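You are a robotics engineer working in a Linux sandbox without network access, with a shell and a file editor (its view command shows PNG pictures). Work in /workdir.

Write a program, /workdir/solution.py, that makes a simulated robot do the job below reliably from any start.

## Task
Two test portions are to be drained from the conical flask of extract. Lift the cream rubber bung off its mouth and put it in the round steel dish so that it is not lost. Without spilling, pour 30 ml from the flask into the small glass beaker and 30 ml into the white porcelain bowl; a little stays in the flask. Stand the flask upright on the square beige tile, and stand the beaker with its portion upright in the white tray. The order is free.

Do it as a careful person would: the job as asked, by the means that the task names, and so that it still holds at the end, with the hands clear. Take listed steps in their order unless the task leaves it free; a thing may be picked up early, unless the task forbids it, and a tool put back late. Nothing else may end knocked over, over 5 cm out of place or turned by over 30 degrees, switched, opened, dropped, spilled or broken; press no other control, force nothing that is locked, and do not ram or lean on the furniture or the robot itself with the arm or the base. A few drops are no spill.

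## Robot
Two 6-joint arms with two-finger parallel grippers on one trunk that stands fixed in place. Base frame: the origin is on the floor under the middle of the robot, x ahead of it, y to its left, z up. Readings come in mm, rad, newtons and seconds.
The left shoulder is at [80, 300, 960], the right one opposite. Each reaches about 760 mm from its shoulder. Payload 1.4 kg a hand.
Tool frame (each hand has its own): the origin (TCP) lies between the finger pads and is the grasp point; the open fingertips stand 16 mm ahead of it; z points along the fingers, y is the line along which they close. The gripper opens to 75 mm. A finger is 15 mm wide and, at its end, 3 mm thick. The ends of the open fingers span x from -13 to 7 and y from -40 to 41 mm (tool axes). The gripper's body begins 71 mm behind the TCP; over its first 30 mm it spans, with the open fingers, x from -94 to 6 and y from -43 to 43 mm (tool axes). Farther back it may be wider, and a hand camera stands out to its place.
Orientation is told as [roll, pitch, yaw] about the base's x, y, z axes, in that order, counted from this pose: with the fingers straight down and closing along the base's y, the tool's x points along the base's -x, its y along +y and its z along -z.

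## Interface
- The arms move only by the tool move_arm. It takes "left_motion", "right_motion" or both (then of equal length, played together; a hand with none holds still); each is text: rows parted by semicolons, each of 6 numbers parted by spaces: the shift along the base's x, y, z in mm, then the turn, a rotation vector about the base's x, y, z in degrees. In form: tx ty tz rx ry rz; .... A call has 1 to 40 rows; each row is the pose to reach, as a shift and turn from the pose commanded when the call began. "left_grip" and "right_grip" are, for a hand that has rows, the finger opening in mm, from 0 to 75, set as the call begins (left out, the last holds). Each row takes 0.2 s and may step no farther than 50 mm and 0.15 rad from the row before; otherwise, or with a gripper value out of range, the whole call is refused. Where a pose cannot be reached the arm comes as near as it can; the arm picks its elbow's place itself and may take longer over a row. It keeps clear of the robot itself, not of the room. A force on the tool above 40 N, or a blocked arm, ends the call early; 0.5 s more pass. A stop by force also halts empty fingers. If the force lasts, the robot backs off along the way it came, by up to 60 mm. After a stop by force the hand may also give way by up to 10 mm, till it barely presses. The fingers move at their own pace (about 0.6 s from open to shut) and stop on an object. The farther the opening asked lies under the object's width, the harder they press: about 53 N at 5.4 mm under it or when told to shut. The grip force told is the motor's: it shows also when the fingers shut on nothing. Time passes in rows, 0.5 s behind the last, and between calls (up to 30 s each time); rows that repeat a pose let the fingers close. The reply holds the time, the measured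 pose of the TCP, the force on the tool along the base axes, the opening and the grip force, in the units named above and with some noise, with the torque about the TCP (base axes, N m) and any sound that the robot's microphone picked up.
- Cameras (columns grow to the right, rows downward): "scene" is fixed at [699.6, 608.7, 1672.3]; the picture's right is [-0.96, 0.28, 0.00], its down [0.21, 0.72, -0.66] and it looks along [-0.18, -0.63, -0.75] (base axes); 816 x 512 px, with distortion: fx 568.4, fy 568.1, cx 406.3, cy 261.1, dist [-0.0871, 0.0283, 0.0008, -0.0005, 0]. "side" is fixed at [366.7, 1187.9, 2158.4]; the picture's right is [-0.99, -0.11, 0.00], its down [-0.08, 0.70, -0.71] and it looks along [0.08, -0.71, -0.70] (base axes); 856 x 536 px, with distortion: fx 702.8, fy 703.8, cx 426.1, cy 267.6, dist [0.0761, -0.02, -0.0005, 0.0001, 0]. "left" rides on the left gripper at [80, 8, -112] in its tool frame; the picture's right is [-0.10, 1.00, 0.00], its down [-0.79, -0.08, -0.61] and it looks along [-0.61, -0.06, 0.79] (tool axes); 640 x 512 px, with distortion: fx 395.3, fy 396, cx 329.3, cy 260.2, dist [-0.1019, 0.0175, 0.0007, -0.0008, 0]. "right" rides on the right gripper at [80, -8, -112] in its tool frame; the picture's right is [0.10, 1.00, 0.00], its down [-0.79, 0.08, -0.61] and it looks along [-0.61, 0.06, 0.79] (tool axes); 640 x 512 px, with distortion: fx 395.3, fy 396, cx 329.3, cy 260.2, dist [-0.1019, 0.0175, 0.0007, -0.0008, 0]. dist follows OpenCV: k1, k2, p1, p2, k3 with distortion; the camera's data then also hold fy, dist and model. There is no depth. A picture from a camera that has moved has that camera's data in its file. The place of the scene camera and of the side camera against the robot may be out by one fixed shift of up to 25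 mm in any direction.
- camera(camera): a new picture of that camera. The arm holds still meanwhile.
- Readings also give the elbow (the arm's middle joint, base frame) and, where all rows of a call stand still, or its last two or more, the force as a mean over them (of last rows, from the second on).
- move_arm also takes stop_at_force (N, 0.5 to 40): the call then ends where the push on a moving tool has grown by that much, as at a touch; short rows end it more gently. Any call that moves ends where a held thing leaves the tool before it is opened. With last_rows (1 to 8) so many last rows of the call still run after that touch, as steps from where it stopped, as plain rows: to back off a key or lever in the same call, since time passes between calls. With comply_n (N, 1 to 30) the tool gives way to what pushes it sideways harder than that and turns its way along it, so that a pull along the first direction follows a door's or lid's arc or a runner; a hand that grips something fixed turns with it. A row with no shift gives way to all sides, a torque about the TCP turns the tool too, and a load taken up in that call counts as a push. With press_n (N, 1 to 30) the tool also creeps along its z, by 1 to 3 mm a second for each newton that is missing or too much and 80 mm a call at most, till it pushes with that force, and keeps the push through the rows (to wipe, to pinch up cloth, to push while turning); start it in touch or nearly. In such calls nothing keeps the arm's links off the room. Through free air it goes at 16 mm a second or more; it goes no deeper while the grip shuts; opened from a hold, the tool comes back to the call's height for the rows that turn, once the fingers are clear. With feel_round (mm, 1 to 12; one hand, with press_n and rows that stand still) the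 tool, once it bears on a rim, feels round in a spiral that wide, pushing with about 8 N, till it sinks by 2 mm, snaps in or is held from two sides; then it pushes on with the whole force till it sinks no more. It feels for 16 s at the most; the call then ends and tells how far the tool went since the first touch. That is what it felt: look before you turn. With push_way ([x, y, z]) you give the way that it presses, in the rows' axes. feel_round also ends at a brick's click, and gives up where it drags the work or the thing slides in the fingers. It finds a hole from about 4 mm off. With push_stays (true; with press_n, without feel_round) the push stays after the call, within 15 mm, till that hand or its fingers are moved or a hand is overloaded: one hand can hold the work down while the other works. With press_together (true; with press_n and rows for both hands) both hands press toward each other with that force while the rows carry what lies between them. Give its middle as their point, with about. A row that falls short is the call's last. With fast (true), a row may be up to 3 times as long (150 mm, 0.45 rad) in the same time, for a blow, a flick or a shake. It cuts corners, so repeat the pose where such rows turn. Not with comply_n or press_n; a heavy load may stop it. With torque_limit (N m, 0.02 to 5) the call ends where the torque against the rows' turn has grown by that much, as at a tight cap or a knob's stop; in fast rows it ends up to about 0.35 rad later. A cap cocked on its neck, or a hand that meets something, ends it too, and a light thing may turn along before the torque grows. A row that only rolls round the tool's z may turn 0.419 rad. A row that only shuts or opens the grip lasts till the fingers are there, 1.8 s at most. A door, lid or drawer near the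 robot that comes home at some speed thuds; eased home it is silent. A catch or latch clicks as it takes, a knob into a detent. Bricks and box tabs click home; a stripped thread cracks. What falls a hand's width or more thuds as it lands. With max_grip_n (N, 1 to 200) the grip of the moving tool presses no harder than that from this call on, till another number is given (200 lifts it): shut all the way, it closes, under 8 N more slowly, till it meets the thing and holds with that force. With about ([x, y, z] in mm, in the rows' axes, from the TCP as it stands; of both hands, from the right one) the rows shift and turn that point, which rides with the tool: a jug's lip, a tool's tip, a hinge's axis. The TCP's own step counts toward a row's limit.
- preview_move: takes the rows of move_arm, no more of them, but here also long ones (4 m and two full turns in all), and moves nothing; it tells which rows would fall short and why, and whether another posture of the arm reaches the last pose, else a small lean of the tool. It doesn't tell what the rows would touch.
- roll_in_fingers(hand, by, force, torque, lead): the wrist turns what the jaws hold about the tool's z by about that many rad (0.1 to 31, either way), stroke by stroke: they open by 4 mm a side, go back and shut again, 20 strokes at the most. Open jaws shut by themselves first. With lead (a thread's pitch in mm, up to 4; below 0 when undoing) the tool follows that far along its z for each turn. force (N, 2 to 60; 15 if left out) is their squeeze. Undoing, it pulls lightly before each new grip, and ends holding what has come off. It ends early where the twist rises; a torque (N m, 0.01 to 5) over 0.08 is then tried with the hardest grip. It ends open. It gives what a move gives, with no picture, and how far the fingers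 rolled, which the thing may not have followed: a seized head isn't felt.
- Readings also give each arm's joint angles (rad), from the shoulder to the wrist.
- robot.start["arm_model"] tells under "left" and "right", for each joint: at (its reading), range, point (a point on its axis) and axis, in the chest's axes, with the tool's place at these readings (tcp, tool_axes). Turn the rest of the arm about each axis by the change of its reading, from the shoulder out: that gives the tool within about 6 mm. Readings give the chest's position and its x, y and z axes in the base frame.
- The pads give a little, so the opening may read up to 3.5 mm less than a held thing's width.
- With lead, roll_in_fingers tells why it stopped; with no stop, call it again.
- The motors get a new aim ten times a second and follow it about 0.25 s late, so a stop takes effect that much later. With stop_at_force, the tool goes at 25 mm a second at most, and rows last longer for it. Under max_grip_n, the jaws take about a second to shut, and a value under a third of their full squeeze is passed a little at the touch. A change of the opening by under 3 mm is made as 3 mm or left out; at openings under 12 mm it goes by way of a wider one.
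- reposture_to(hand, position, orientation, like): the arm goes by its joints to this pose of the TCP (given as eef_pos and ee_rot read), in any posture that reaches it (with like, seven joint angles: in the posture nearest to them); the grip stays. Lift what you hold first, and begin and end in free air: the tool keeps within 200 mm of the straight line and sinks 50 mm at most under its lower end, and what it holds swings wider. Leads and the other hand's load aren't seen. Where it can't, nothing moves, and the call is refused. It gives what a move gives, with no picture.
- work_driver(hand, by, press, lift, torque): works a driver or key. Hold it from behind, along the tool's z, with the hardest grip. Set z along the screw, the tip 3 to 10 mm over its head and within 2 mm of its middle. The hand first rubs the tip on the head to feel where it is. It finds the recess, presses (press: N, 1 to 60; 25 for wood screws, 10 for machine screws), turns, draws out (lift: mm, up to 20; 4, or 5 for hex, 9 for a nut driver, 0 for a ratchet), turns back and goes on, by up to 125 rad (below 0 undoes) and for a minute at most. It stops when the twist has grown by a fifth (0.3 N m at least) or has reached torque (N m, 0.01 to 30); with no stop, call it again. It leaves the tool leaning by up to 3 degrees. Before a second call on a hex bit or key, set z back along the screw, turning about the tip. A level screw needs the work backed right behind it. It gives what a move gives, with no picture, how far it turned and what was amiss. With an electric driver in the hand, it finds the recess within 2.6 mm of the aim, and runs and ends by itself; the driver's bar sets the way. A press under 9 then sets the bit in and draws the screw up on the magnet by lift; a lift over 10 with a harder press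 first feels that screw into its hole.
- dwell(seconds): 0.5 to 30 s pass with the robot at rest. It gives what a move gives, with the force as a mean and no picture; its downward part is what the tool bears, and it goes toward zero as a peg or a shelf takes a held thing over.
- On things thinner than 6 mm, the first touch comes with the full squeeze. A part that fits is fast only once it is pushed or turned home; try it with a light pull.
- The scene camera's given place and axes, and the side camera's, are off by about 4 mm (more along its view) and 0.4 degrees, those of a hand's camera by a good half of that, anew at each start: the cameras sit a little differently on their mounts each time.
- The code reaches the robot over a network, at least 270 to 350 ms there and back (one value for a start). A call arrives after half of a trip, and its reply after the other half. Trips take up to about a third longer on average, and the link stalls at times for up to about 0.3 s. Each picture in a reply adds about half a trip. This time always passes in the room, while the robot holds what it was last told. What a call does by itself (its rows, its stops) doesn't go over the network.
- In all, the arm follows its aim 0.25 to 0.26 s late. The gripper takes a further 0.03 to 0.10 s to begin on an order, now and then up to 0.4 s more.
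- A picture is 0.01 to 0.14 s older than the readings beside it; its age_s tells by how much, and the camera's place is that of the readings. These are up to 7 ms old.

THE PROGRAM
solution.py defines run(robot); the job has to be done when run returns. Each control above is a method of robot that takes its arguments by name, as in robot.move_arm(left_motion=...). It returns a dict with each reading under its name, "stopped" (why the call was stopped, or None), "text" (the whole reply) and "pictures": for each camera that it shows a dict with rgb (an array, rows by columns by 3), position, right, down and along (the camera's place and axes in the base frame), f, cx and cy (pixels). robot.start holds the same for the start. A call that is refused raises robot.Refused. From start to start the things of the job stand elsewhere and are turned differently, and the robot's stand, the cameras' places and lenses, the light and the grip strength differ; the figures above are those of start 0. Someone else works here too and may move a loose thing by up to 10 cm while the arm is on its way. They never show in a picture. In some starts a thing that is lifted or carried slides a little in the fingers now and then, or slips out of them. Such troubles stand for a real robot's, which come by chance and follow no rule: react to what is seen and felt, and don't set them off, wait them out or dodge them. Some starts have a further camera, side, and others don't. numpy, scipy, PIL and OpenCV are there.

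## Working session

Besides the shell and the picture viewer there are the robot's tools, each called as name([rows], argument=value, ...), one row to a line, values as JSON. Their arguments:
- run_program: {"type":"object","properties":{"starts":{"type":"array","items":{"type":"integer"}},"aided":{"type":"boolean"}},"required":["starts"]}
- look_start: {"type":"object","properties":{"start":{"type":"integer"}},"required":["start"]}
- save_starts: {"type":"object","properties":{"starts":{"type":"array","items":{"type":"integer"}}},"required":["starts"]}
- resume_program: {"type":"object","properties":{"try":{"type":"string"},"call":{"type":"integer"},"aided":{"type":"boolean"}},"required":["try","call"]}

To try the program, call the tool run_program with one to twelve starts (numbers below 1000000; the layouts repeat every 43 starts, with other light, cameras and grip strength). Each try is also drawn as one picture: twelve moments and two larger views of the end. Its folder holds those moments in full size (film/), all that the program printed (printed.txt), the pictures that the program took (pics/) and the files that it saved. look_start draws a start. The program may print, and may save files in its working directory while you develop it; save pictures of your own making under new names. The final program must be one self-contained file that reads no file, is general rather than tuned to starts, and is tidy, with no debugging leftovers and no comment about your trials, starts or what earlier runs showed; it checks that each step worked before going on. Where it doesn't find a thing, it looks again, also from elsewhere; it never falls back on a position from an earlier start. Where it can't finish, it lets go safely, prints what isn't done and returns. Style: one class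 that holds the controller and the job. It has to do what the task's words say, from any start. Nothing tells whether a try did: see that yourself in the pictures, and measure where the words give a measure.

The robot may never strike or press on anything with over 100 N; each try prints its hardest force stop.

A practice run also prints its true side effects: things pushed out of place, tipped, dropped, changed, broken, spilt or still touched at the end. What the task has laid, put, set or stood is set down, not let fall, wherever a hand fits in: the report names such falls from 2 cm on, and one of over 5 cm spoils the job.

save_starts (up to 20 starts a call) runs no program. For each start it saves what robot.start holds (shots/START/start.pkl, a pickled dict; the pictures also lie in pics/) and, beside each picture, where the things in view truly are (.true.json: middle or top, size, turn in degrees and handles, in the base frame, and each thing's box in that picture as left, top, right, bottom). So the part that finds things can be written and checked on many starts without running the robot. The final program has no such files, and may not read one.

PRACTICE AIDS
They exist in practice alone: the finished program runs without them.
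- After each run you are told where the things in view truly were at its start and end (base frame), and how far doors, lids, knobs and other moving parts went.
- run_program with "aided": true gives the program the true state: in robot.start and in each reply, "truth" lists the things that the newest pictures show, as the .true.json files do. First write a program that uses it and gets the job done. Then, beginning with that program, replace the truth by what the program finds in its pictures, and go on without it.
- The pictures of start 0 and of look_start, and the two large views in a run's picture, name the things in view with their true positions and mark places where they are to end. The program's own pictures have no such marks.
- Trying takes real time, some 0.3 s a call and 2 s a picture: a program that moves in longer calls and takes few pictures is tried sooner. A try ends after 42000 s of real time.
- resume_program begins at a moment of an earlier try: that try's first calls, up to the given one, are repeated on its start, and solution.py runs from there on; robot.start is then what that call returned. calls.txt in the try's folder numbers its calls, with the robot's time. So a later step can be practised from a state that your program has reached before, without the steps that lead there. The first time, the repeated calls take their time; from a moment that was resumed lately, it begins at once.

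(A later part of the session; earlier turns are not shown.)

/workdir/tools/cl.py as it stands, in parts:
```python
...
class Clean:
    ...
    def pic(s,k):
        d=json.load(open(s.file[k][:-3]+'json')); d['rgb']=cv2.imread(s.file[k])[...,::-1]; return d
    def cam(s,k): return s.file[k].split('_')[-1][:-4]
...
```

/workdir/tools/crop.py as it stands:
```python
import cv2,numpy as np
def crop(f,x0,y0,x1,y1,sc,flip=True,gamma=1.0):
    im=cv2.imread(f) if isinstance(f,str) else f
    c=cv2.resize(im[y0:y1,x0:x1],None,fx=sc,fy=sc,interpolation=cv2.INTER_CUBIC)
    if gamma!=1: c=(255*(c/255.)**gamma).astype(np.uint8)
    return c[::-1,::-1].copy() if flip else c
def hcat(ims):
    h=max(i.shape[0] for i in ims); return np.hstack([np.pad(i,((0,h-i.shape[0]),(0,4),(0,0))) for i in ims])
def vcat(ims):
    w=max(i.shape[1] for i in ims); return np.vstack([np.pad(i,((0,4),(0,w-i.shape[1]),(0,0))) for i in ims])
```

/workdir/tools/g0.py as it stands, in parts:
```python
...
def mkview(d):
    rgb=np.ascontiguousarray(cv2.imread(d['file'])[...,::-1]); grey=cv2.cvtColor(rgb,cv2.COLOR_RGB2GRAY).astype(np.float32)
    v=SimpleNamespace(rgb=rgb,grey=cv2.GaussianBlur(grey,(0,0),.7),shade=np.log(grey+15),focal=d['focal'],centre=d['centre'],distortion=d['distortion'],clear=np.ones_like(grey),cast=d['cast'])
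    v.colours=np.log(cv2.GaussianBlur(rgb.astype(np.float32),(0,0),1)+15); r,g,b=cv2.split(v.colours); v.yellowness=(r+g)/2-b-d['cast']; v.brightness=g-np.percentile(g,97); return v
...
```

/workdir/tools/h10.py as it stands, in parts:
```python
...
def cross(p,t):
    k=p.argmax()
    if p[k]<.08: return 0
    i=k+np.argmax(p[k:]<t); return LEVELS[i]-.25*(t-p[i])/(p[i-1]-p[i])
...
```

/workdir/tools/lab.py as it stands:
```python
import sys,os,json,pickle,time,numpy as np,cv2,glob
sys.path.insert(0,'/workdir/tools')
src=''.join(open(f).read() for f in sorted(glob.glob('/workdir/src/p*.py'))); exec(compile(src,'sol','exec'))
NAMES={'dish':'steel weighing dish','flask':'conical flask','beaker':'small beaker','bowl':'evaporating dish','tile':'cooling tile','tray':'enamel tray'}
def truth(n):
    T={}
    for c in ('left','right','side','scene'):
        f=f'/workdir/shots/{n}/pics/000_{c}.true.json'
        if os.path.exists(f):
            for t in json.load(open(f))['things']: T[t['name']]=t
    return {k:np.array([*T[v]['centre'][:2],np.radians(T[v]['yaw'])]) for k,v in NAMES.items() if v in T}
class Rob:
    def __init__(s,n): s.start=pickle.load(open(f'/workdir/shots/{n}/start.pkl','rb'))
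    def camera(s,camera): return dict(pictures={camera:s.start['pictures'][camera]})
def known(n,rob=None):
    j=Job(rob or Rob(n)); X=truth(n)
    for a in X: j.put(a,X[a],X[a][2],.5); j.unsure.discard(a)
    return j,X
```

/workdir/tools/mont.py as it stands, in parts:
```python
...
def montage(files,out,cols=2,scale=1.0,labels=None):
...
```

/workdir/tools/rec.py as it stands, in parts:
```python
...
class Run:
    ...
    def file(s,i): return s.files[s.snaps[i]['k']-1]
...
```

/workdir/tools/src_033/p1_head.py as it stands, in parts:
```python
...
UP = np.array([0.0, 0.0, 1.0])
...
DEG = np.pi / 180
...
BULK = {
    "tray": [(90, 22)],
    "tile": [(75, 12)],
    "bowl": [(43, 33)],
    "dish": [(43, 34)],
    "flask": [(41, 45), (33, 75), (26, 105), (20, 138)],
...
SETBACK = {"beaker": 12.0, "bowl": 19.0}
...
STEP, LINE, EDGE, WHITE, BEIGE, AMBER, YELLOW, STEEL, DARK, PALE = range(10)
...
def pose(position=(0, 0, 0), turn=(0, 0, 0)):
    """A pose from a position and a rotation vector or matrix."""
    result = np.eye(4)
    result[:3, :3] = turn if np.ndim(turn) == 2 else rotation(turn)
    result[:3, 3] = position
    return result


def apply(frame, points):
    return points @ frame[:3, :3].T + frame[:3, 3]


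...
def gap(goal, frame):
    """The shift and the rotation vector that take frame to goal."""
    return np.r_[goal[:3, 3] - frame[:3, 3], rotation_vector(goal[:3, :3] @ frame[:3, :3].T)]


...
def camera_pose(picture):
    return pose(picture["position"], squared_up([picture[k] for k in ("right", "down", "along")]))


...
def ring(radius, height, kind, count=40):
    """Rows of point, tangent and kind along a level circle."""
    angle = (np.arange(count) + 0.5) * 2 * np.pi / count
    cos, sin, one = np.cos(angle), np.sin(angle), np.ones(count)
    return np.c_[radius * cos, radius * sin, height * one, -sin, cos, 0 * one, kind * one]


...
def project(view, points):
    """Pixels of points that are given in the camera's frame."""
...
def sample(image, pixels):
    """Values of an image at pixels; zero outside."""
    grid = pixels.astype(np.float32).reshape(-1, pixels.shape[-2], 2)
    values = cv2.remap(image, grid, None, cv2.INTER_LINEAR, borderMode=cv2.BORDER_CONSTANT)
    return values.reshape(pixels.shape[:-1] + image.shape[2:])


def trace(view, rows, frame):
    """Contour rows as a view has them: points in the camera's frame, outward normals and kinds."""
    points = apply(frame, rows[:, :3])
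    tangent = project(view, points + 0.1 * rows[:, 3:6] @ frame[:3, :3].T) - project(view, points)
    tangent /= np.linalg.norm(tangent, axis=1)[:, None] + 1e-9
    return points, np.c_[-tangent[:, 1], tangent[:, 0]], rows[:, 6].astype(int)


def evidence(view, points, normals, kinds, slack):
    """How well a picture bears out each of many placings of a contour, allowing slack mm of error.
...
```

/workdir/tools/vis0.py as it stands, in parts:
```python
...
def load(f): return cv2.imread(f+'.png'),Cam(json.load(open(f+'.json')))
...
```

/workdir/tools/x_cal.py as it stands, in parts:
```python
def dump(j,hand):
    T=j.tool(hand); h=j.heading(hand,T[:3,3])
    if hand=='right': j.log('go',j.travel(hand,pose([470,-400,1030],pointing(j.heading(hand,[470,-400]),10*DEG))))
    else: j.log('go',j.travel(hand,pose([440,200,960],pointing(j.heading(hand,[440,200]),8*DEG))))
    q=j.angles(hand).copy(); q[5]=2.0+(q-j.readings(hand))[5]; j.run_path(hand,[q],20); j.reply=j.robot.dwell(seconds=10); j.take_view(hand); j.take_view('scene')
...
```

```bash
cd /workdir/tools; cat cl.py; cat c6.py; cat h27.py; cat h25.py; cat ed.py; cat fin.sh; cat m1.py; ls
```

```text
from lab import *
from mont import montage
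from crop import *
class Clean:
    def __init__(s,run,n):
        s.n=n; s.dir=f'/workdir/runs/{run}_start{n}'; s.start=Rob(n).start
        s.calls=[l.split() for l in open(s.dir+'/calls.txt') if l.split() and l.split()[0].isdigit()]
        F=sorted(glob.glob(s.dir+'/pics/*.png'),key=lambda f:int(os.path.basename(f).split('_')[0])); F=[f for f in F if not os.path.basename(f).startswith('000_')]
        C=[int(c[0]) for c in s.calls if c[3]=='camera']; assert len(C)==len(F),(len(C),len(F)); s.file=dict(zip(C,F))
        s.rests=[int(c[0]) for c in s.calls if c[3]=='dwell']
    def pic(s,k):
        d=json.load(open(s.file[k][:-3]+'json')); d['rgb']=cv2.imread(s.file[k])[...,::-1]; return d
    def cam(s,k): return s.file[k].split('_')[-1][:-4]
    def camera(s,camera): return dict(pictures={camera:s.cur})
    def job(s):
        j,X=known(s.n,s); j.reply=dict(j.reply)
        for k in sorted(s.file)[:4]:
            if s.cam(k) not in j.cast:
                v=s.view(j,k)
                if v.camera in HANDS: j.check_mount(v)
                j.fuse([v],STANDING)
        return j
    def view(s,j,k):
        s.cur=s.pic(k); c=s.cam(k)
        if c in HANDS:
            a=j.arms[c]; T=camera_pose(s.cur)@np.linalg.inv(a.told_mount); q0=j.readings(c); q,ok=solve_arm(a,T,j.seed(c,T[:3,3]))
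            r=np.zeros(7); r[JOINTS]=q; j.reply[c+'_joint angles']=r; j.loosen(c+' joints',0.5*DEG*np.sqrt(np.linalg.norm(q-q0))); j.loosen(c,np.array([1,1,1,0,0,0])*np.sqrt(np.linalg.norm(q-q0)))
        return j.take_view(c)
from cl import *
run=sys.argv[1]; D=[]
for d in sorted(glob.glob(f'/workdir/runs/{run}_*')):
    n=int(d.split('start')[1]); R=Clean(run,n); j=R.job(); last=None; groups=[]
    for r in R.rests:
        p=np.array(R.pic(r+1)['position'])
        if last is None or np.linalg.norm(p-last)>3: groups.append([])
        groups[-1].append(r); last=p
    T={int(c[0]):float(c[1]) for c in R.calls}
    for g in groups:
        v=R.view(j,g[-1]+1); j.portions['beaker']=30; j.fuse([v],['tray','tile','bowl','dish'])
        if j.presence([v],'beaker')[0]<.3 and g is groups[0]: j.unsure.add('flask'); print(n,'refind',j.find([v],'beaker',WORK_AREA,.3))
        j.fuse([v],['beaker'])
        ves=min(('beaker','bowl'),key=lambda x:np.linalg.norm(project(v,apply(j.relative(v,x),UP*17))-[340,125]))
        e=np.linalg.inv(j.relative(v,ves))[:3,3]-UP*17
        print(n,ves,'d%d e%d'%(np.linalg.norm(e),np.degrees(np.arcsin(e[2]/np.linalg.norm(e)))),end=': ')
        for r in g:
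            rest=R.calls[r-3][3]=='move_arm' and R.calls[r-2][3]=='move_arm'; print('R'*rest,end='')
            for k in (r+1,r+2,r+3):
                v=R.view(j,k); fr=j.relative(v,ves); f=fitted(v,contour(ves,np.linalg.inv(fr)[:3,3],filled=True),fr); x=volume(ves,(beaker_level if ves=='beaker' else bowl_level)(v,f))
                D.append(dict(name=f'{run}_start{n}',ves=ves,rest=rest,tag='%d %d'%(k,r),file=R.file[k],frame=f,prior=fr,cast=j.cast['left'],focal=v.focal,centre=v.centre,distortion=v.distortion,old=x)); print('%.0f'%x,end=' ')
            print('|',end=' ')
        print()
pickle.dump(D,open(f'/workdir/view/gauge{run}.pkl','wb'))
from g0 import *
ves=sys.argv[1]; out=[]
for run in sys.argv[2:]:
    D=pickle.load(open('/workdir/view/gauge%s.pkl'%run,'rb'))
    for w in sorted({d['name'] for d in D}):
        L=[d for d in D if d['name']==w and d['ves']==ves and not d['rest']]
        for i in range(0,len(L),3):
            G=[cv2.GaussianBlur(cv2.imread(d['file']).astype(np.float32).mean(2),(0,0),.8) for d in L[i:i+3]]; M=np.median(G,0)
            for d,g in zip(L[i:i+3],G):
                e=(g-M)/np.sqrt(M+20); e-=cv2.blur(e,(31,31)); v=SimpleNamespace(**d); p=project(v,apply(d['frame'],UP*(45 if ves=='beaker' else 25)))
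                m=np.ones_like(e); cv2.fillConvexPoly(m,cv2.convexHull(project(v,apply(d['frame'],np.vstack([ring(27 if ves=='beaker' else 36,h,0)[:,:3] for h in(0,24)]))).astype(np.int32)),0)
                out.append(((np.abs(e)*m>1.2)[:260,150:520].sum(),w,d,p,e))
out.sort(key=lambda x:-x[0]); print([x[0] for x in out[:40]],len(out))
ims=[];labs=[]
for s,w,d,p,e in out[:12]:
    im=cv2.imread(d['file']); im=(255*(im/255.)**.6); im[...,2]+=np.clip(np.abs(e)-.7,0,1.5)*120; im=np.clip(im,0,255).astype(np.uint8)
    ims.append(cv2.resize(cv2.getRectSubPix(im,(160,200),(float(p[0]),float(p[1])-10)),None,fx=2,fy=2,interpolation=cv2.INTER_CUBIC)[::-1,::-1].copy()); labs.append(w+' '+d['tag'])
montage(ims,'/workdir/view/a.png',4,1,labs)
from g0 import *
from cl import Clean
ves=sys.argv[1]; ims=[];labs=[]
for run in sys.argv[2:]:
    D=pickle.load(open('/workdir/view/gauge%s.pkl'%run,'rb'))
    for w in sorted({d['name'] for d in D}):
        L=[d for d in D if d['name']==w and d['ves']==ves]; c=Clean(run,int(w[9:])); k0=int(L[0]['tag'].split()[0]); p0=np.array(c.pic(k0)['position'])
        ks=[k for k in c.file if k0-30<k<k0 and c.cam(k)=='left' and np.linalg.norm(np.array(json.load(open(c.file[k][:-3]+'json'))['position'])-p0)<1]
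        f=lambda p:cv2.GaussianBlur(np.log(cv2.imread(p).astype(np.float32).mean(2)+15),(0,0),1)
        d=np.mean([f(x['file']) for x in L[-3:]],0)-f(c.file[min(ks)]); d-=cv2.medianBlur(np.clip(d*300+128,0,255).astype(np.uint8),41).astype(np.float32)/300-128/300
        im=np.clip(128+d*900,0,255).astype(np.uint8)[0:250,130:550][::-1,::-1]
        ims.append(cv2.cvtColor(im,cv2.COLOR_GRAY2BGR)); labs.append(w)
montage(ims,'/workdir/view/a.png',3,1,labs)
def edit(path,*pairs):
    path='/workdir/'+path; s=open(path).read()
    for a,b in zip(pairs[::2],pairs[1::2]):
        assert s.count(a)==1,(s.count(a),a)
        s=s.replace(a,b)
    open(path,'w').write(s)
def block(path,start,end,text):
    path='/workdir/'+path; s=open(path).read(); a=s.index(start); b=s.index(end,a) if end else len(s); open(path,'w').write(s[:a]+text+s[b:])
cd /workdir; (cat src/p*.py; printf '\n\ndef run(robot):\n    Job(robot).work()\n') > solution.py
from mock import *
for n in map(int,sys.argv[1:]):
    r=Mock(n); t0=time.time(); out=['%2d'%n]
    class J(blind(Job,n)):
        def carry(s,h,name,*a):
            p=s.spot(name); t=time.time(); Job.carry(s,h,name,*a); out.append('%s%s>%s'%(h[0].upper(),name[:2],s.support[name] or (s.spot(name)[:2].round().astype(int).tolist())))
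        def close_in(s,h,name,way,m):
            if name=='flask': out.append(str(way[1]).replace(' ',''))
            return Job.close_in(s,h,name,way,m)
        def arrange(s):
            t=time.time(); Job.arrange(s); out.append('arr%ds'%(time.time()-t))
        def take_position(s,v,k):
            p=Job.take_position(s,v,k)
            if p is None: out.append(v+' NONE'); return p
            e=(s.tool('left')@s.arms['left'].mount)[:3,3]-s.spot(v)-UP*17
            out.append('%s(%d,%d,%d|d%d e%d f%.2f)'%(v[:2],round(p.side/DEG),round((p.heading-p.side-s.heading('right',s.spot(v)))/DEG),p.fall,np.linalg.norm(e),np.degrees(np.arcsin(e[2]/np.linalg.norm(e))),next(s.lookouts(p,s.in_hand('flask')),[9])[0])); return p
    j=J(r)
    import io,contextlib; f=io.StringIO()
    with contextlib.redirect_stdout(f): j.work()
    print(*out,f.getvalue().replace('\n',' '),'sim %d real %d'%(r.t,time.time()-t0),flush=True)
c1.py
c10.py
c11.py
c2.py
c3.py
c4.py
c5.py
c6.py
c9.py
cal1.py
cal2.py
cal3.py
cal_finger.py
cl.py
crop.py
dev.py
dog.py
e1.py
e_cal.py
e_grasp.py
ed.py
exp2.py
exp3.py
exp_base.py
fin.sh
fit0.py
g0.py
g1.py
g2.py
g3.py
g4.py
g5.py
g6.py
g7.py
g8.py
g9.py
h1.py
h10.py
h11.py
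h12.py
h13.py
h14.py
h15.py
h16.py
h17.py
h18.py
h2.py
h20.py
h21.py
h22.py
h23.py
h24.py
h25.py
h26.py
h27.py
h3.py
h4.py
h5.py
h6.py
h7.py
h8.py
h9.py
k1.py
kin.py
lab.py
lay.py
lg.sh
list.py
m1.py
m10.py
m2.py
m3.py
m9.py
mk.sh
mock.py
mock0.py
mockrun.py
mont.py
q1.py
q10.py
q11.py
q12.py
q13.py
q14.py
q15.py
q2.py
q3.py
q4.py
q5.py
q6.py
q7.py
q8.py
q9.py
rec.py
replay.py
res.py
solution_031.py
solution_033.py
src_012
src_015
src_016b
src_017
src_019
src_021
src_027
src_029
src_031
src_033
sum.sh
t1.py
t2.py
t3.py
t4.py
t5.py
t_search.py
t_show.py
v1.py
v10.py
v11.py
v12.py
v13.py
v2.py
v3.py
v4.py
v5.py
v6.py
v7.py
v8.py
v9.py
vis0.py
x_cal.py
x_dump.py
x_e1.py
x_job.py
x_job019.py
x_meet.py
x_pour1.py
x_pour2.py
x_reach.py
```

```bash
cd /workdir/tools; export OMP_NUM_THREADS=1 OPENBLAS_NUM_THREADS=1; cat mock.py; cat h24.py; cat g0.py; cat mont.py; time python h25.py beaker 033; cat ../runs/033_start65978/printed.txt; ls ../runs/033_start65978 ../runs/033_start65978/film
```

```text
from lab import *
import lab
class Mock:
    def __init__(s,n):
        s.start=pickle.load(open(f'/workdir/shots/{n}/start.pkl','rb')); s.start['truth']=[]
        for c in ('scene','left','right','side'): s.start['truth']+=json.load(open(f'/workdir/shots/{n}/pics/000_{c}.true.json'))['things']
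        s.A={h:make_arm(s.start,h) for h in HANDS}; s.q={h:a.zero.copy() for h,a in s.A.items()}; s.t=0; s.n=0; s.p={h:a.zero.copy() for h,a in s.A.items()}; s.w={h:75. for h in HANDS}; s.job=None; s.calls=0; s.Refused=KeyboardInterrupt
    def rep(s):
        r={k:v for k,v in s.start.items() if k not in('pictures','arm_model')}; r['t']=round(s.t,1); r['stopped']=None
        for h,a in s.A.items():
            q=s.p[h]-(s.job.sag(h,s.p[h],s.job.arms[h].weight) if s.job else 0)
            r[h+'_joint angles']=np.insert(q,2,0).round(3); r[h+'_grip_width']=s.w[h]; r[h+'_eef_pos']=chain(a,q)[0][:3,3]
        return r
    def move_arm(s,**k):
        s.calls+=1; assert s.calls<1500
        for h,a in s.A.items():
            if h+'_motion' in k:
                T=chain(a,s.q[h])[0]; rows=np.array([[float(v) for v in r.split()] for r in k[h+'_motion'].split(';')]); assert len(rows)<=40
                last=T
                for r in rows:
                    G=pose(T[:3,3]+r[:3],rotation(r[3:]*DEG)@T[:3,:3]); g=gap(G,last); last=G
                    assert np.linalg.norm(g[:3])<50 and np.linalg.norm(g[3:])<.15,g
                    s.q[h],ok=solve_arm(a,G,s.q[h]); s.t+=.2; s.p[h]=np.clip(s.p[h],s.q[h]-.9*FRICTION,s.q[h]+.9*FRICTION)
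                    if not ok and np.linalg.norm(gap(G,chain(a,s.q[h])[0])[:3])>3: print('mock: short row',h,round(s.t),s.q[h].round(2))
            if h+'_grip' in k:
                s.w[h]=k[h+'_grip']
                if s.w[h]==0:
                    z=s.job.tool(h)[2,3]-BENCH; s.w[h]=31.5 if z>140 else 52 if np.linalg.norm((s.job.tool(h)[:3,3]-s.job.spot('beaker'))[:2])<20 else np.interp(z,[26,102],[74,37.5])
        s.t+=.9; return s.rep()
    def dwell(s,seconds): s.t+=seconds+.4; return s.rep()
    def camera(s,camera): s.n+=1; s.t+=.5; return dict(stopped=None,pictures={camera:s.start['pictures'][camera]},truth=s.start['truth'])
def blind(cls,n):
    X=truth(n)
    class B(cls):
        def __init__(s,r):
            cls.__init__(s,r); m=getattr(r,"r",r); m.job=s; s._m=None
        def look(s,*h): getattr(s.robot,"r",s.robot).n+=len(h)+2; return [None]
        def presence(s,*a): return .8,2
        def gauge(s,v):
            s.out=max(getattr(s,'out',0),(s.tilt()/DEG-89.5)*5); s.got=getattr(s,'got',{}); s.got[v]=s.out-sum(x for k,x in s.got.items() if k!=v); return s.got[v]-(UNSEEN[v] if s.tilt()>1 else 0)
        def bare(s,*a): return True
        def survey(s):
            for h in HANDS: assert s.travel(h,s.rest_pose(h))
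            for a in X: s.put(a,X[a],X[a][2],.5); s.unsure.discard(a)
    return B
from g0 import *
D=pickle.load(open('/workdir/view/gauge%s.pkl'%sys.argv[1],'rb'))
ims=[];labs=[]
L=[d for d in D if d['name']==sys.argv[1]+'_start'+sys.argv[2] and d['ves']=='beaker']
a,b=map(int,sys.argv[3:5])
for d in L[a:b]:
    v=mkview(d); p=project(v,apply(d['frame'],UP*40)); im=v.rgb[...,::-1].copy()
    im=cv2.resize(cv2.getRectSubPix(im,(160,220),(float(p[0])-15,float(p[1]))),None,fx=2,fy=2,interpolation=cv2.INTER_CUBIC); im=(255*(im/255.)**.6).astype(np.uint8)
    ims.append(im[::-1,::-1].copy()); labs.append('%s %.0f'%(d['tag'],d['old']))
montage(ims,'/workdir/view/a.png',4,1,labs)
from lab import *
from mont import montage
D=pickle.load(open('/workdir/view/gauge.pkl','rb'))
def mkview(d):
    rgb=np.ascontiguousarray(cv2.imread(d['file'])[...,::-1]); grey=cv2.cvtColor(rgb,cv2.COLOR_RGB2GRAY).astype(np.float32)
    v=SimpleNamespace(rgb=rgb,grey=cv2.GaussianBlur(grey,(0,0),.7),shade=np.log(grey+15),focal=d['focal'],centre=d['centre'],distortion=d['distortion'],clear=np.ones_like(grey),cast=d['cast'])
    v.colours=np.log(cv2.GaussianBlur(rgb.astype(np.float32),(0,0),1)+15); r,g,b=cv2.split(v.colours); v.yellowness=(r+g)/2-b-d['cast']; v.brightness=g-np.percentile(g,97); return v
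def wallpx(v,f,turns,h,r=24):
    eye=np.linalg.inv(f)[:3,3]; b=np.arctan2(eye[1],eye[0])+turns
    return project(v,apply(f,np.stack(np.broadcast_arrays(r*np.cos(b),r*np.sin(b),h[:,None]),-1)))
def patch(d,v,marks):
    px=wallpx(v,d['frame'],np.linspace(-55,55,150)*DEG,np.arange(33,0,-.2))
    im=cv2.remap(v.rgb[...,::-1].copy(),px.astype(np.float32),None,cv2.INTER_CUBIC); im=(255*(im/255.)**.65).astype(np.uint8)
    for k,(ml,c) in enumerate(marks):
        y=int((33-(3+ml/1.8096))/.2); cv2.line(im,(8*k,y),(8*k+10,y),c,1); cv2.line(im,(139-8*k,y),(149-8*k,y),c,1)
    return im
import sys,cv2,numpy as np
def montage(files,out,cols=2,scale=1.0,labels=None):
    ims=[cv2.imread(f) if isinstance(f,str) else f for f in files]
    ims=[cv2.resize(i,None,fx=scale,fy=scale,interpolation=cv2.INTER_AREA if scale<1 else cv2.INTER_CUBIC) for i in ims]
    h=max(i.shape[0] for i in ims); w=max(i.shape[1] for i in ims)
    rows=(len(ims)+cols-1)//cols
    M=np.zeros((rows*h,cols*w,3),np.uint8)
    for k,i in enumerate(ims):
        i=i.copy()
        lab=labels[k] if labels else (files[k][-32:] if isinstance(files[k],str) else str(k))
        cv2.putText(i,lab,(3,12),0,0.42,(0,255,255),1)
        M[k//cols*h:k//cols*h+i.shape[0],k%cols*w:k%cols*w+i.shape[1]]=i
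    cv2.imwrite(out,M)
if __name__=='__main__':
    montage(sys.argv[4:],sys.argv[1],int(sys.argv[2]),float(sys.argv[3]))
done, with 30 ml in the beaker and 29 ml in the bowl
../runs/033_start65978:
calls.txt
film
film.png
pics
printed.txt
solution.py

../runs/033_start65978/film:
00_0s.png
01_45s.png
02_81s.png
03_120s.png
04_164s.png
05_212s.png
06_273s.png
07_321s.png
08_385s.png
09_427s.png
10_455s.png
11_491s.png
real	0m1.406s
user	0m1.235s
sys	0m0.126s
```

View /workdir/view/a.png

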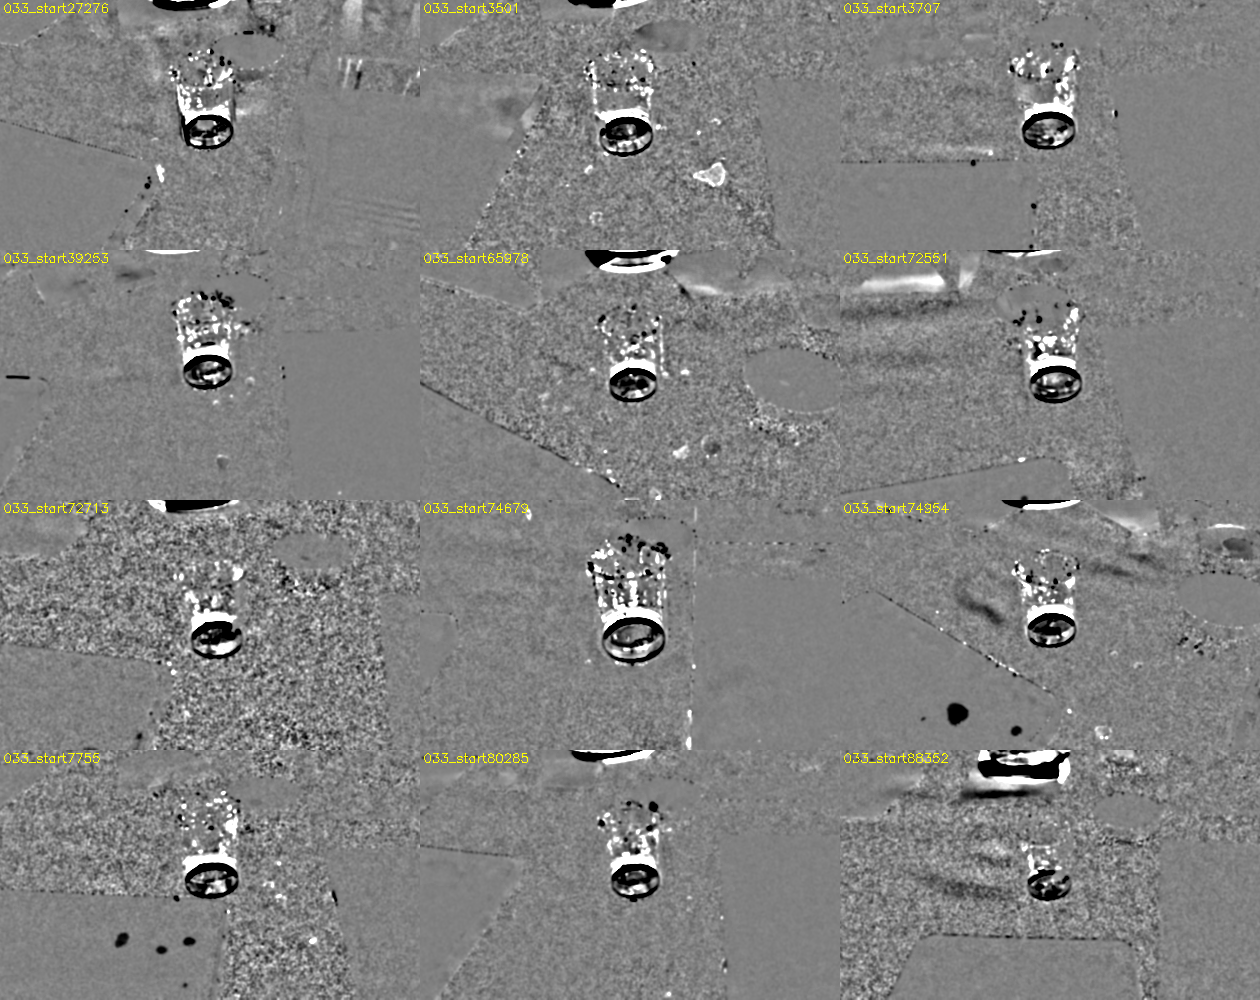

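```bash
cd /workdir/tools; export OMP_NUM_THREADS=1 OPENBLAS_NUM_THREADS=1; cat > h28.py <<'E'
from g0 import *
from cl import Clean
out={}
for run in ('029','031','033'):
    D=pickle.load(open('/workdir/view/gauge%s.pkl'%run,'rb'))
    for w in sorted({d['name'] for d in D}):
      c=Clean(run,int(w[9:]))
      for ves in ('beaker','bowl'):
        L=[d for d in D if d['name']==w and d['ves']==ves]
        if not L: continue
        k0=int(L[0]['tag'].split()[0])
        ks=[k for k in c.file if k<k0 and c.cam(k)=='right'][-2:]
        P=[camera_pose(json.load(open(c.file[k][:-3]+'json'))) for k in ks]
        ax=gap(P[1],P[0])[3:]; head=np.arctan2(ax[1],ax[0])-np.pi/2
        E=camera_pose(json.load(open(c.file[k0][:-3]+'json'))); b=(E@L[0]['frame'])[:3,3]; e=E[:3,3]-b
        az=(np.arctan2(e[1],e[0])-head+np.pi)%(2*np.pi)-np.pi
        out[w,ves]=(head,az,ks)
        if ves=='beaker': print(w,'head %.0f az %.0f turn %.1f'%(head/DEG,az/DEG,np.linalg.norm(ax)/DEG),b.round(),' '.join('%.0f'%np.median([d['old'] for d in L[i:i+3]]) for i in range(0,len(L),3)),end=' || ')
        else: print('az %.0f'%(az/DEG),' '.join('R'*L[i]['rest']+'%.0f'%np.median([d['old'] for d in L[i:i+3]]) for i in range(0,len(L),3)))
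pickle.dump(out,open('/workdir/view/heads.pkl','wb'))
E
python h28.py; cat x_pour2.py | head -60; ls ../runs/009_start0/pics ../runs/010_start0/pics 2>/dev/null | wc -l
```

```text
029_start10613 head -246 az -18 turn 17.7 [521.  70. 782.] 16 23 29 31 28 || az -11 15 8 19 25 29 35 R32
029_start13192 head -232 az -30 turn 15.0 [515. 123. 790.] 19 25 31 28 || az -33 0 10 22 30 34 R34
029_start13519 head -228 az -41 turn 15.4 [498.  40. 792.] 0 0 23 31 29 || az -13 9 18 30 R29
029_start14957 head -243 az -11 turn 19.4 [506.  61. 791.] 16 23 28 30 31 || az -46 0 0 12 21 30 R33
029_start20583 head -243 az -24 turn 15.6 [524.  62. 788.] 0 23 26 31 30 || az -22 0 9 14 24 32 R33
029_start24494 head -229 az -45 turn 16.9 [506.   2. 790.] 18 24 30 28 32 31 || az -22 0 5 14 22 29 35 R35
029_start27499 head -238 az -30 turn 15.4 [493.  66. 787.] 18 24 29 32 30 || az -38 0 7 18 24 30 R32
029_start38793 head -241 az -12 turn 16.4 [568.  49. 793.] 0 22 28 26 33 32 || az -21 0 11 15 20 24 30 R33
029_start50021 head -233 az -12 turn 15.5 [621.  83. 797.] 0 18 25 28 30 28 || az -18 11 20 26 28 32 R33
029_start60220 head -244 az -6 turn 16.5 [601.  52. 792.] 17 24 29 31 30 || az -35 0 0 9 19 32 R33
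029_start68796 head -238 az -28 turn 15.3 [516.  77. 797.] 0 18 26 28 30 28 || az -42 7 12 20 31 R32
029_start68854 head -241 az -29 turn 15.7 [499.  58. 793.] 0 17 23 29 28 34 33 || az -37 0 6 18 30 R31
031_start12928 head -251 az -4 turn 18.4 [541.  45. 787.] 0 18 24 29 27 33 33 || az -14 10 12 22 28 R30
031_start20661 head -253 az -6 turn 16.9 [542. -10. 792.] 0 20 26 29 31 32 || az 132 0 2 12 23 28 R27
031_start25292 head -230 az -26 turn 16.9 [533.  21. 790.] 0 21 26 29 32 31 || az -27 10 18 26 31 R32
031_start27804 head -244 az 11 turn 15.8 [642.  58. 776.] 0 20 28 29 31 31 || az -3 17 29 R26 28 R25 29 R28
031_start43764 head -239 az -28 turn 16.4 [504.  89. 787.] 14 22 27 30 28 || az -24 0 7 17 27 R28
031_start43849 head -233 az -14 turn 15.8 [590.  81. 806.] 0 15 25 29 31 31 || az -5 0 17 23 32 R30
031_start44852 head -245 az -2 turn 15.8 [638.  69. 805.] 0 17 23 30 29 || az -41 0 7 19 27 30 R30
031_start5523 head -227 az -48 turn 15.3 [484.  35. 793.] 0 19 25 30 29 || az -26 5 11 18 23 31 R31
031_start66135 head -243 az -25 turn 16.0 [516.  60. 792.] 0 19 25 25 31 29 || az -40 4 11 22 29 R30
031_start68874 head -222 az -34 turn 15.0 [499. 290. 800.] 0 21 29 32 31 || az -29 0 4 9 17 28 R30
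031_start83218 head -238 az -7 turn 14.5 [572. 111. 807.] 0 21 25 27 30 29 || az -5 10 16 25 27 32 R33
033_start27276 head -234 az -14 turn 15.7 [563. 106. 790.] 0 21 25 30 28 || az -19 7 11 20 25 33 R36
033_start3501 head -247 az -8 turn 15.4 [562. 165. 787.] 0 18 23 29 32 31 || az -21 0 5 15 25 32 R34
033_start3707 head -239 az -30 turn 15.9 [496.  76. 792.] 0 18 24 30 29 || az -45 0 3 11 19 28 R30
033_start39253 head -232 az -29 turn 15.7 [505. -24. 779.] 0 17 26 29 31 30 || az -22 0 6 17 26 34 R31
033_start65978 head -253 az 22 turn 16.3 [689.  62. 798.] 0 0 28 29 30 30 || az -37 0 5 11 21 28 R29
033_start72551 head -237 az -32 turn 16.0 [494.  65. 798.] 31 30 || az -28 0 0 0 7 13 22 30 R32
033_start72713 head -232 az -15 turn 15.0 [588.  75. 790.] 0 20 26 26 30 30 || az -7 7 15 24 31 R30
033_start74679 head -224 az -32 turn 15.3 [498. 287. 793.] 0 0 22 27 30 28 || az -32 8 10 19 31 R31
033_start74954 head -246 az 18 turn 15.9 [654. 119. 779.] 0 14 23 24 30 29 || az -39 5 10 20 28 R30
033_start7755 head -245 az -15 turn 16.9 [546. 122. 809.] 15 22 27 31 30 || az -27 0 2 9 19 31 R30
033_start80285 head -231 az -27 turn 16.2 [517.  -4. 804.] 0 18 23 30 31 30 || az -26 0 13 17 26 28 R32
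033_start88352 head -244 az -8 turn 16.6 [563.  57. 795.] 0 0 0 0 0 0 0 0 0 0 || az -47 0 0 11 22 29 R29
VAR={18:(60,105,12,'bowl',0),1:(60,80,200,'bowl',0),3:(75,80,20,'beaker',0),27:(35,105,200,'bowl',0),20:(50,105,200,'beaker',0),0:(60,105,200,'beaker',1),15:(60,92,25,'bowl',0),29:(45,120,15,'beaker',0)}
def script(j):
    global POUR_SIDES
    n=layout(j.robot); side,z,force,v,fast=VAR[n]; POUR_SIDES=(side,); GRASPS['flask'].force=force
    GRASPS['flask'].holds=tuple((z,5 if z>90 else 2,d) for d in (18,26,34,42))
    j.log('layout',n); j.survey(); j.look()
    assert j.pick('right','bung') and j.stow_bung('right'); j.look('right')
    assert j.pick('right','flask',lambda g:j.plan_pour('right',v,g) is not None)
    p=j.plan_pour('right',v,j.in_hand('flask')); j.log('plan',v,p)
    assert j.travel('right',j.pour_pose(v,p,0)); j.watch(v,p)
    j.tag='empty '+v; j.look(*HANDS)
    assert j.tip('right',v,p,0,68*DEG,18); j.look(*HANDS)
    last=80*DEG; assert j.tip('right',v,p,68*DEG,last,10); j.look(*HANDS)
    for t in np.array([97,97,97] if fast else [87,89,90.5,92,93,94,95,95])*DEG:
        j.follow('right',j.solve_all('right',[j.pour_pose(v,p,x) for x in np.linspace(last,t,max(3,int((t-last)/DEG/3)))[1:]]),rest=0); last=t; j.tag='pour %s %.1f'%(v,t/DEG)
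        for cam in HANDS: j.take_view(cam)
        j.log(j.tag,j.errors(),(gap(j.pour_pose(v,p,t),j.tool('right'))[:3]).round(1))
    j.tip('right',v,p,last,70*DEG,18); j.tag='back '+v
    for cam in HANDS: j.take_view(cam)
    j.tip('right',v,p,70*DEG,0,24); j.tag='up '+v; j.look(*HANDS); j.travel('left',j.rest_pose('left')); j.tag=''
    assert j.stand('right','flask','tile',lambda:j.spots_on('tile','flask'))
    j.tag='rest'
    j.inspect('right',j.spot('flask')+UP*15); j.inspect('right',j.spot(v)); j.travel('right',j.rest_pose('right'))
    for el in (55,35) if v=='bowl' else (12,30):
        any(j.travel('left',j.vantage('left',j.spot(v)+UP*15,d,el*DEG)) for d in (240,300,360)); j.look('left')
0
```

```bash
cd /workdir/tools; export OMP_NUM_THREADS=1 OPENBLAS_NUM_THREADS=1; cat > h29.py <<'E'
from g0 import *
from cl import Clean
H=pickle.load(open('/workdir/view/heads.pkl','rb')); ims=[];labs=[]
for arg in sys.argv[1:]:
    run,n,*ix=arg.split(','); w=f'{run}_start{n}'
    D=pickle.load(open('/workdir/view/gauge%s.pkl'%run,'rb')); L=[d for d in D if d['name']==w and d['ves']=='beaker']
    head=H[w,'beaker'][0]
    for i in map(int,ix):
        d=L[i]; v=SimpleNamespace(**d); E=camera_pose(json.load(open(d['file'][:-3]+'json')))
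        f=d['frame']; B=E@f; f=f@pose(turn=UP*(head-np.arctan2(B[1,0],B[0,0])))
        p=project(v,apply(f,UP*65)); k=4; W,Hh=104,124
        im=cv2.imread(d['file']); im=cv2.resize(cv2.getRectSubPix(im,(W,Hh),(float(p[0]),float(p[1]))),None,fx=k,fy=k,interpolation=cv2.INTER_CUBIC); im=(255*(im/255.)**.6).astype(np.uint8)
        to=lambda X:((project(v,apply(f,np.array(X,float)))-p+[W/2,Hh/2])*k-.5).round().astype(int)
        for q in to(ring(26.3,70.9,0,24)[:,:3]): cv2.circle(im,tuple(map(int,q)),1,(255,255,0),-1)
        a=np.linspace(0,2*np.pi,17)
        for q in to(np.c_[0*a-12,18.3*np.sin(a),72+11+16.5+18.3*np.cos(a)]): cv2.circle(im,tuple(map(int,q)),1,(0,0,255),-1)
        cv2.circle(im,tuple(map(int,to([[26.3,0,70.9]])[0])),3,(0,255,0),1)
        ims.append(im[::-1,::-1].copy()); labs.append(w+' '+d['tag'])
montage(ims,'/workdir/view/a.png',3,1,labs)
E
python h29.py 033,65978,3,4,6,7,9,12
```

```text
(no output)
```

View /workdir/view/a.png

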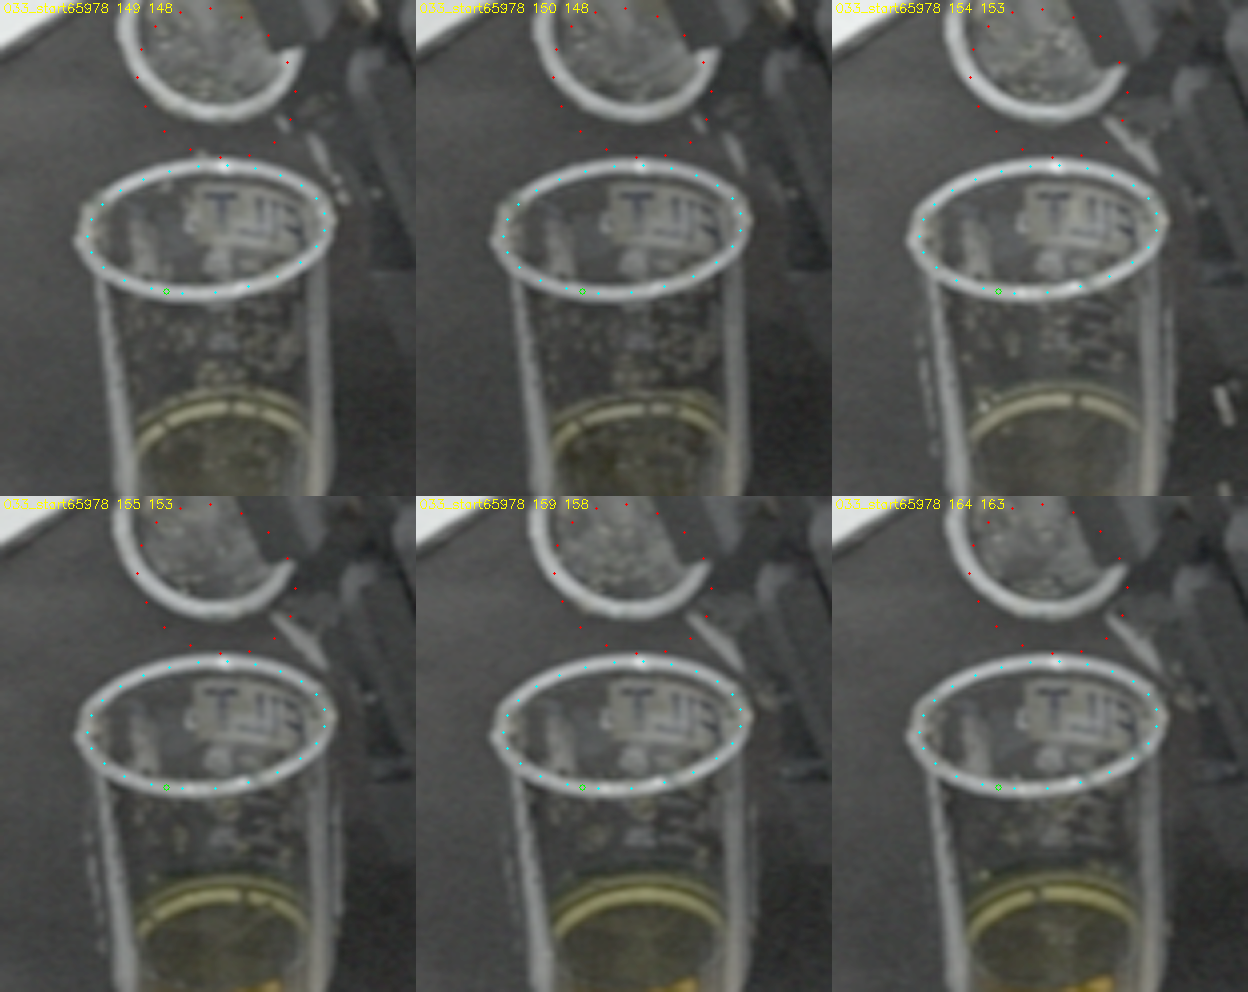

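```bash
cd /workdir/tools; export OMP_NUM_THREADS=1 OPENBLAS_NUM_THREADS=1; cat > h30.py <<'E'
from g0 import *
from cl import Clean
H=pickle.load(open('/workdir/view/heads.pkl','rb')); ves=sys.argv[1]; ims=[];labs=[];res=[]
for run in ('029','031','033'):
  D=pickle.load(open('/workdir/view/gauge%s.pkl'%run,'rb'))
  for w in sorted({d['name'] for d in D}):
    L=[d for d in D if d['name']==w and d['ves']==ves]; head,az,_=H[w,ves]; o=[]
    for d in (L[3 if len(L)>6 else 0],L[-4]):
        v=mkview(d); E=camera_pose(json.load(open(d['file'][:-3]+'json')))
        f=d['frame']; B=E@f; f=f@pose(turn=UP*(head-np.arctan2(B[1,0],B[0,0])))
        M=f@pose([-SETBACK[ves],0,BULK[ves][0][1]+11+16.5],[0,93*DEG,0])
        pts,nr,kd=trace(v,ring(18.3,0,LINE,48),M)
        g=np.stack(np.meshgrid(np.arange(-20,20,.5),np.arange(-25,25,.5),[0]),-1).reshape(-1,3)
        s=evidence(v,pts+g[:,None],nr,kd,.8)[0]; b=g[s.argmax()]
        ray=M[:3,3]/np.linalg.norm(M[:3,3]); side=np.cross(ray,f[:3,2]); side/=np.linalg.norm(side); up=np.cross(side,ray)
        o+=[b@side,b@up,s.max()]
    c=Clean(run,int(w[9:])); k0=int(L[0]['tag'].split()[0]); p0=np.array(c.pic(k0)['position'])
    ks=[k for k in c.file if k0-30<k<k0 and c.cam(k)=='left' and np.linalg.norm(np.array(json.load(open(c.file[k][:-3]+'json'))['position'])-p0)<1]
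    F=lambda p:cv2.GaussianBlur(np.log(cv2.imread(p).astype(np.float32).mean(2)+15),(0,0),1.2)
    e=np.mean([F(x['file']) for x in L[-3:]],0)-F(c.file[min(ks)]); e-=cv2.medianBlur(np.clip(e*300+128,0,255).astype(np.uint8),41).astype(np.float32)/300-128/300
    X,Y=np.meshgrid(np.arange(-80,230,1.5),np.arange(-150,150,1.5),indexing='ij')
    top=sample(e,project(v,apply(f,np.stack([X,Y,0*X],-1))))
    im=cv2.cvtColor(np.clip(128+top*900,0,255).astype(np.uint8),cv2.COLOR_GRAY2BGR)
    res.append((o[1],im,'%s %.0f %.0f'%(w[9:],o[0],o[1])))
    print(w,'az %3.0f'%(az/DEG),'side %.1f up %.1f (%.2f) | end side %.1f up %.1f (%.2f)'%tuple(o))
res.sort(key=lambda r:r[0]); montage([r[1] for r in res],'/workdir/view/a.png',6,1,[r[2] for r in res])
E
time python h30.py beaker
```

```text
029_start10613 az -18 side -6.5 up -0.4 (0.64) | end side -6.1 up -0.9 (0.62)
029_start13192 az -30 side -0.9 up -4.9 (0.50) | end side -2.3 up -3.3 (0.51)
029_start13519 az -41 side -2.7 up -1.7 (0.56) | end side -1.7 up -2.3 (0.49)
029_start14957 az -11 side 0.1 up -24.9 (0.05) | end side 4.4 up -19.8 (0.06)
029_start20583 az -24 side -0.8 up -3.4 (0.47) | end side -0.8 up -2.9 (0.43)
029_start24494 az -45 side 19.1 up -10.8 (0.23) | end side -0.8 up -3.9 (0.27)
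029_start27499 az -30 side -2.2 up -2.3 (0.30) | end side -3.2 up -2.2 (0.32)
029_start38793 az -12 side 1.4 up -1.1 (0.52) | end side 1.6 up 1.4 (0.50)
029_start50021 az -12 side 2.4 up -0.7 (0.84) | end side 3.3 up -2.3 (0.90)
029_start60220 az  -6 side 0.5 up -0.0 (0.64) | end side 0.6 up 1.0 (0.71)
029_start68796 az -28 side -1.0 up 0.6 (0.57) | end side -0.3 up 2.5 (0.53)
029_start68854 az -29 side -0.2 up 3.5 (0.24) | end side -2.4 up 1.2 (0.27)
031_start12928 az  -4 side -3.9 up -5.7 (0.44) | end side -3.7 up -2.7 (0.38)
031_start20661 az  -6 side 17.7 up -25.7 (0.08) | end side -9.7 up -24.2 (0.06)
031_start25292 az -26 side -1.3 up -3.4 (0.76) | end side -2.2 up -2.3 (0.72)
031_start27804 az  11 side 0.6 up 1.0 (0.76) | end side -0.5 up 0.0 (0.63)
031_start43764 az -28 side -2.1 up -1.3 (0.71) | end side -1.7 up -2.4 (0.71)
031_start43849 az -14 side 1.0 up -6.1 (0.85) | end side 1.1 up -5.6 (0.89)
031_start44852 az  -2 side -1.7 up 3.6 (0.77) | end side -1.5 up 6.1 (0.77)
031_start5523 az -48 side -2.2 up -2.8 (0.35) | end side -1.3 up -3.9 (0.21)
031_start66135 az -25 side -2.1 up -1.3 (0.54) | end side -1.6 up -1.4 (0.48)
031_start68874 az -34 side -2.9 up 1.3 (0.64) | end side -3.8 up 2.3 (0.58)
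031_start83218 az  -7 side -0.7 up -3.4 (0.66) | end side -1.2 up -2.9 (0.58)
033_start27276 az -14 side 2.0 up -0.2 (0.43) | end side 0.2 up 2.5 (0.54)
033_start3501 az  -8 side -2.2 up 3.7 (0.92) | end side -2.7 up 4.2 (0.84)
033_start3707 az -30 side -1.6 up -0.9 (0.48) | end side -1.6 up -1.4 (0.55)
033_start39253 az -29 side -1.2 up -2.9 (0.55) | end side -1.1 up -0.9 (0.50)
033_start65978 az  22 side -1.3 up 10.0 (0.75) | end side -1.8 up 10.1 (0.68)
033_start72551 az -32 side -12.3 up -10.0 (0.24) | end side -5.2 up -3.1 (0.24)
033_start72713 az -15 side -0.5 up 0.0 (0.81) | end side -0.5 up -0.4 (0.83)
033_start74679 az -32 side -2.6 up 5.2 (0.48) | end side -2.0 up 6.7 (0.61)
033_start74954 az  18 side -0.8 up 2.6 (0.80) | end side -2.0 up 7.1 (0.96)
033_start7755 az -15 side -3.5 up -0.2 (0.85) | end side -2.5 up 0.2 (0.81)
033_start80285 az -27 side -1.1 up -0.9 (0.38) | end side -0.5 up -0.5 (0.30)
033_start88352 az  -8 side 6.2 up 8.4 (0.48) | end side 5.0 up 6.0 (0.12)
real	0m6.540s
user	0m5.793s
sys	0m0.716s
```

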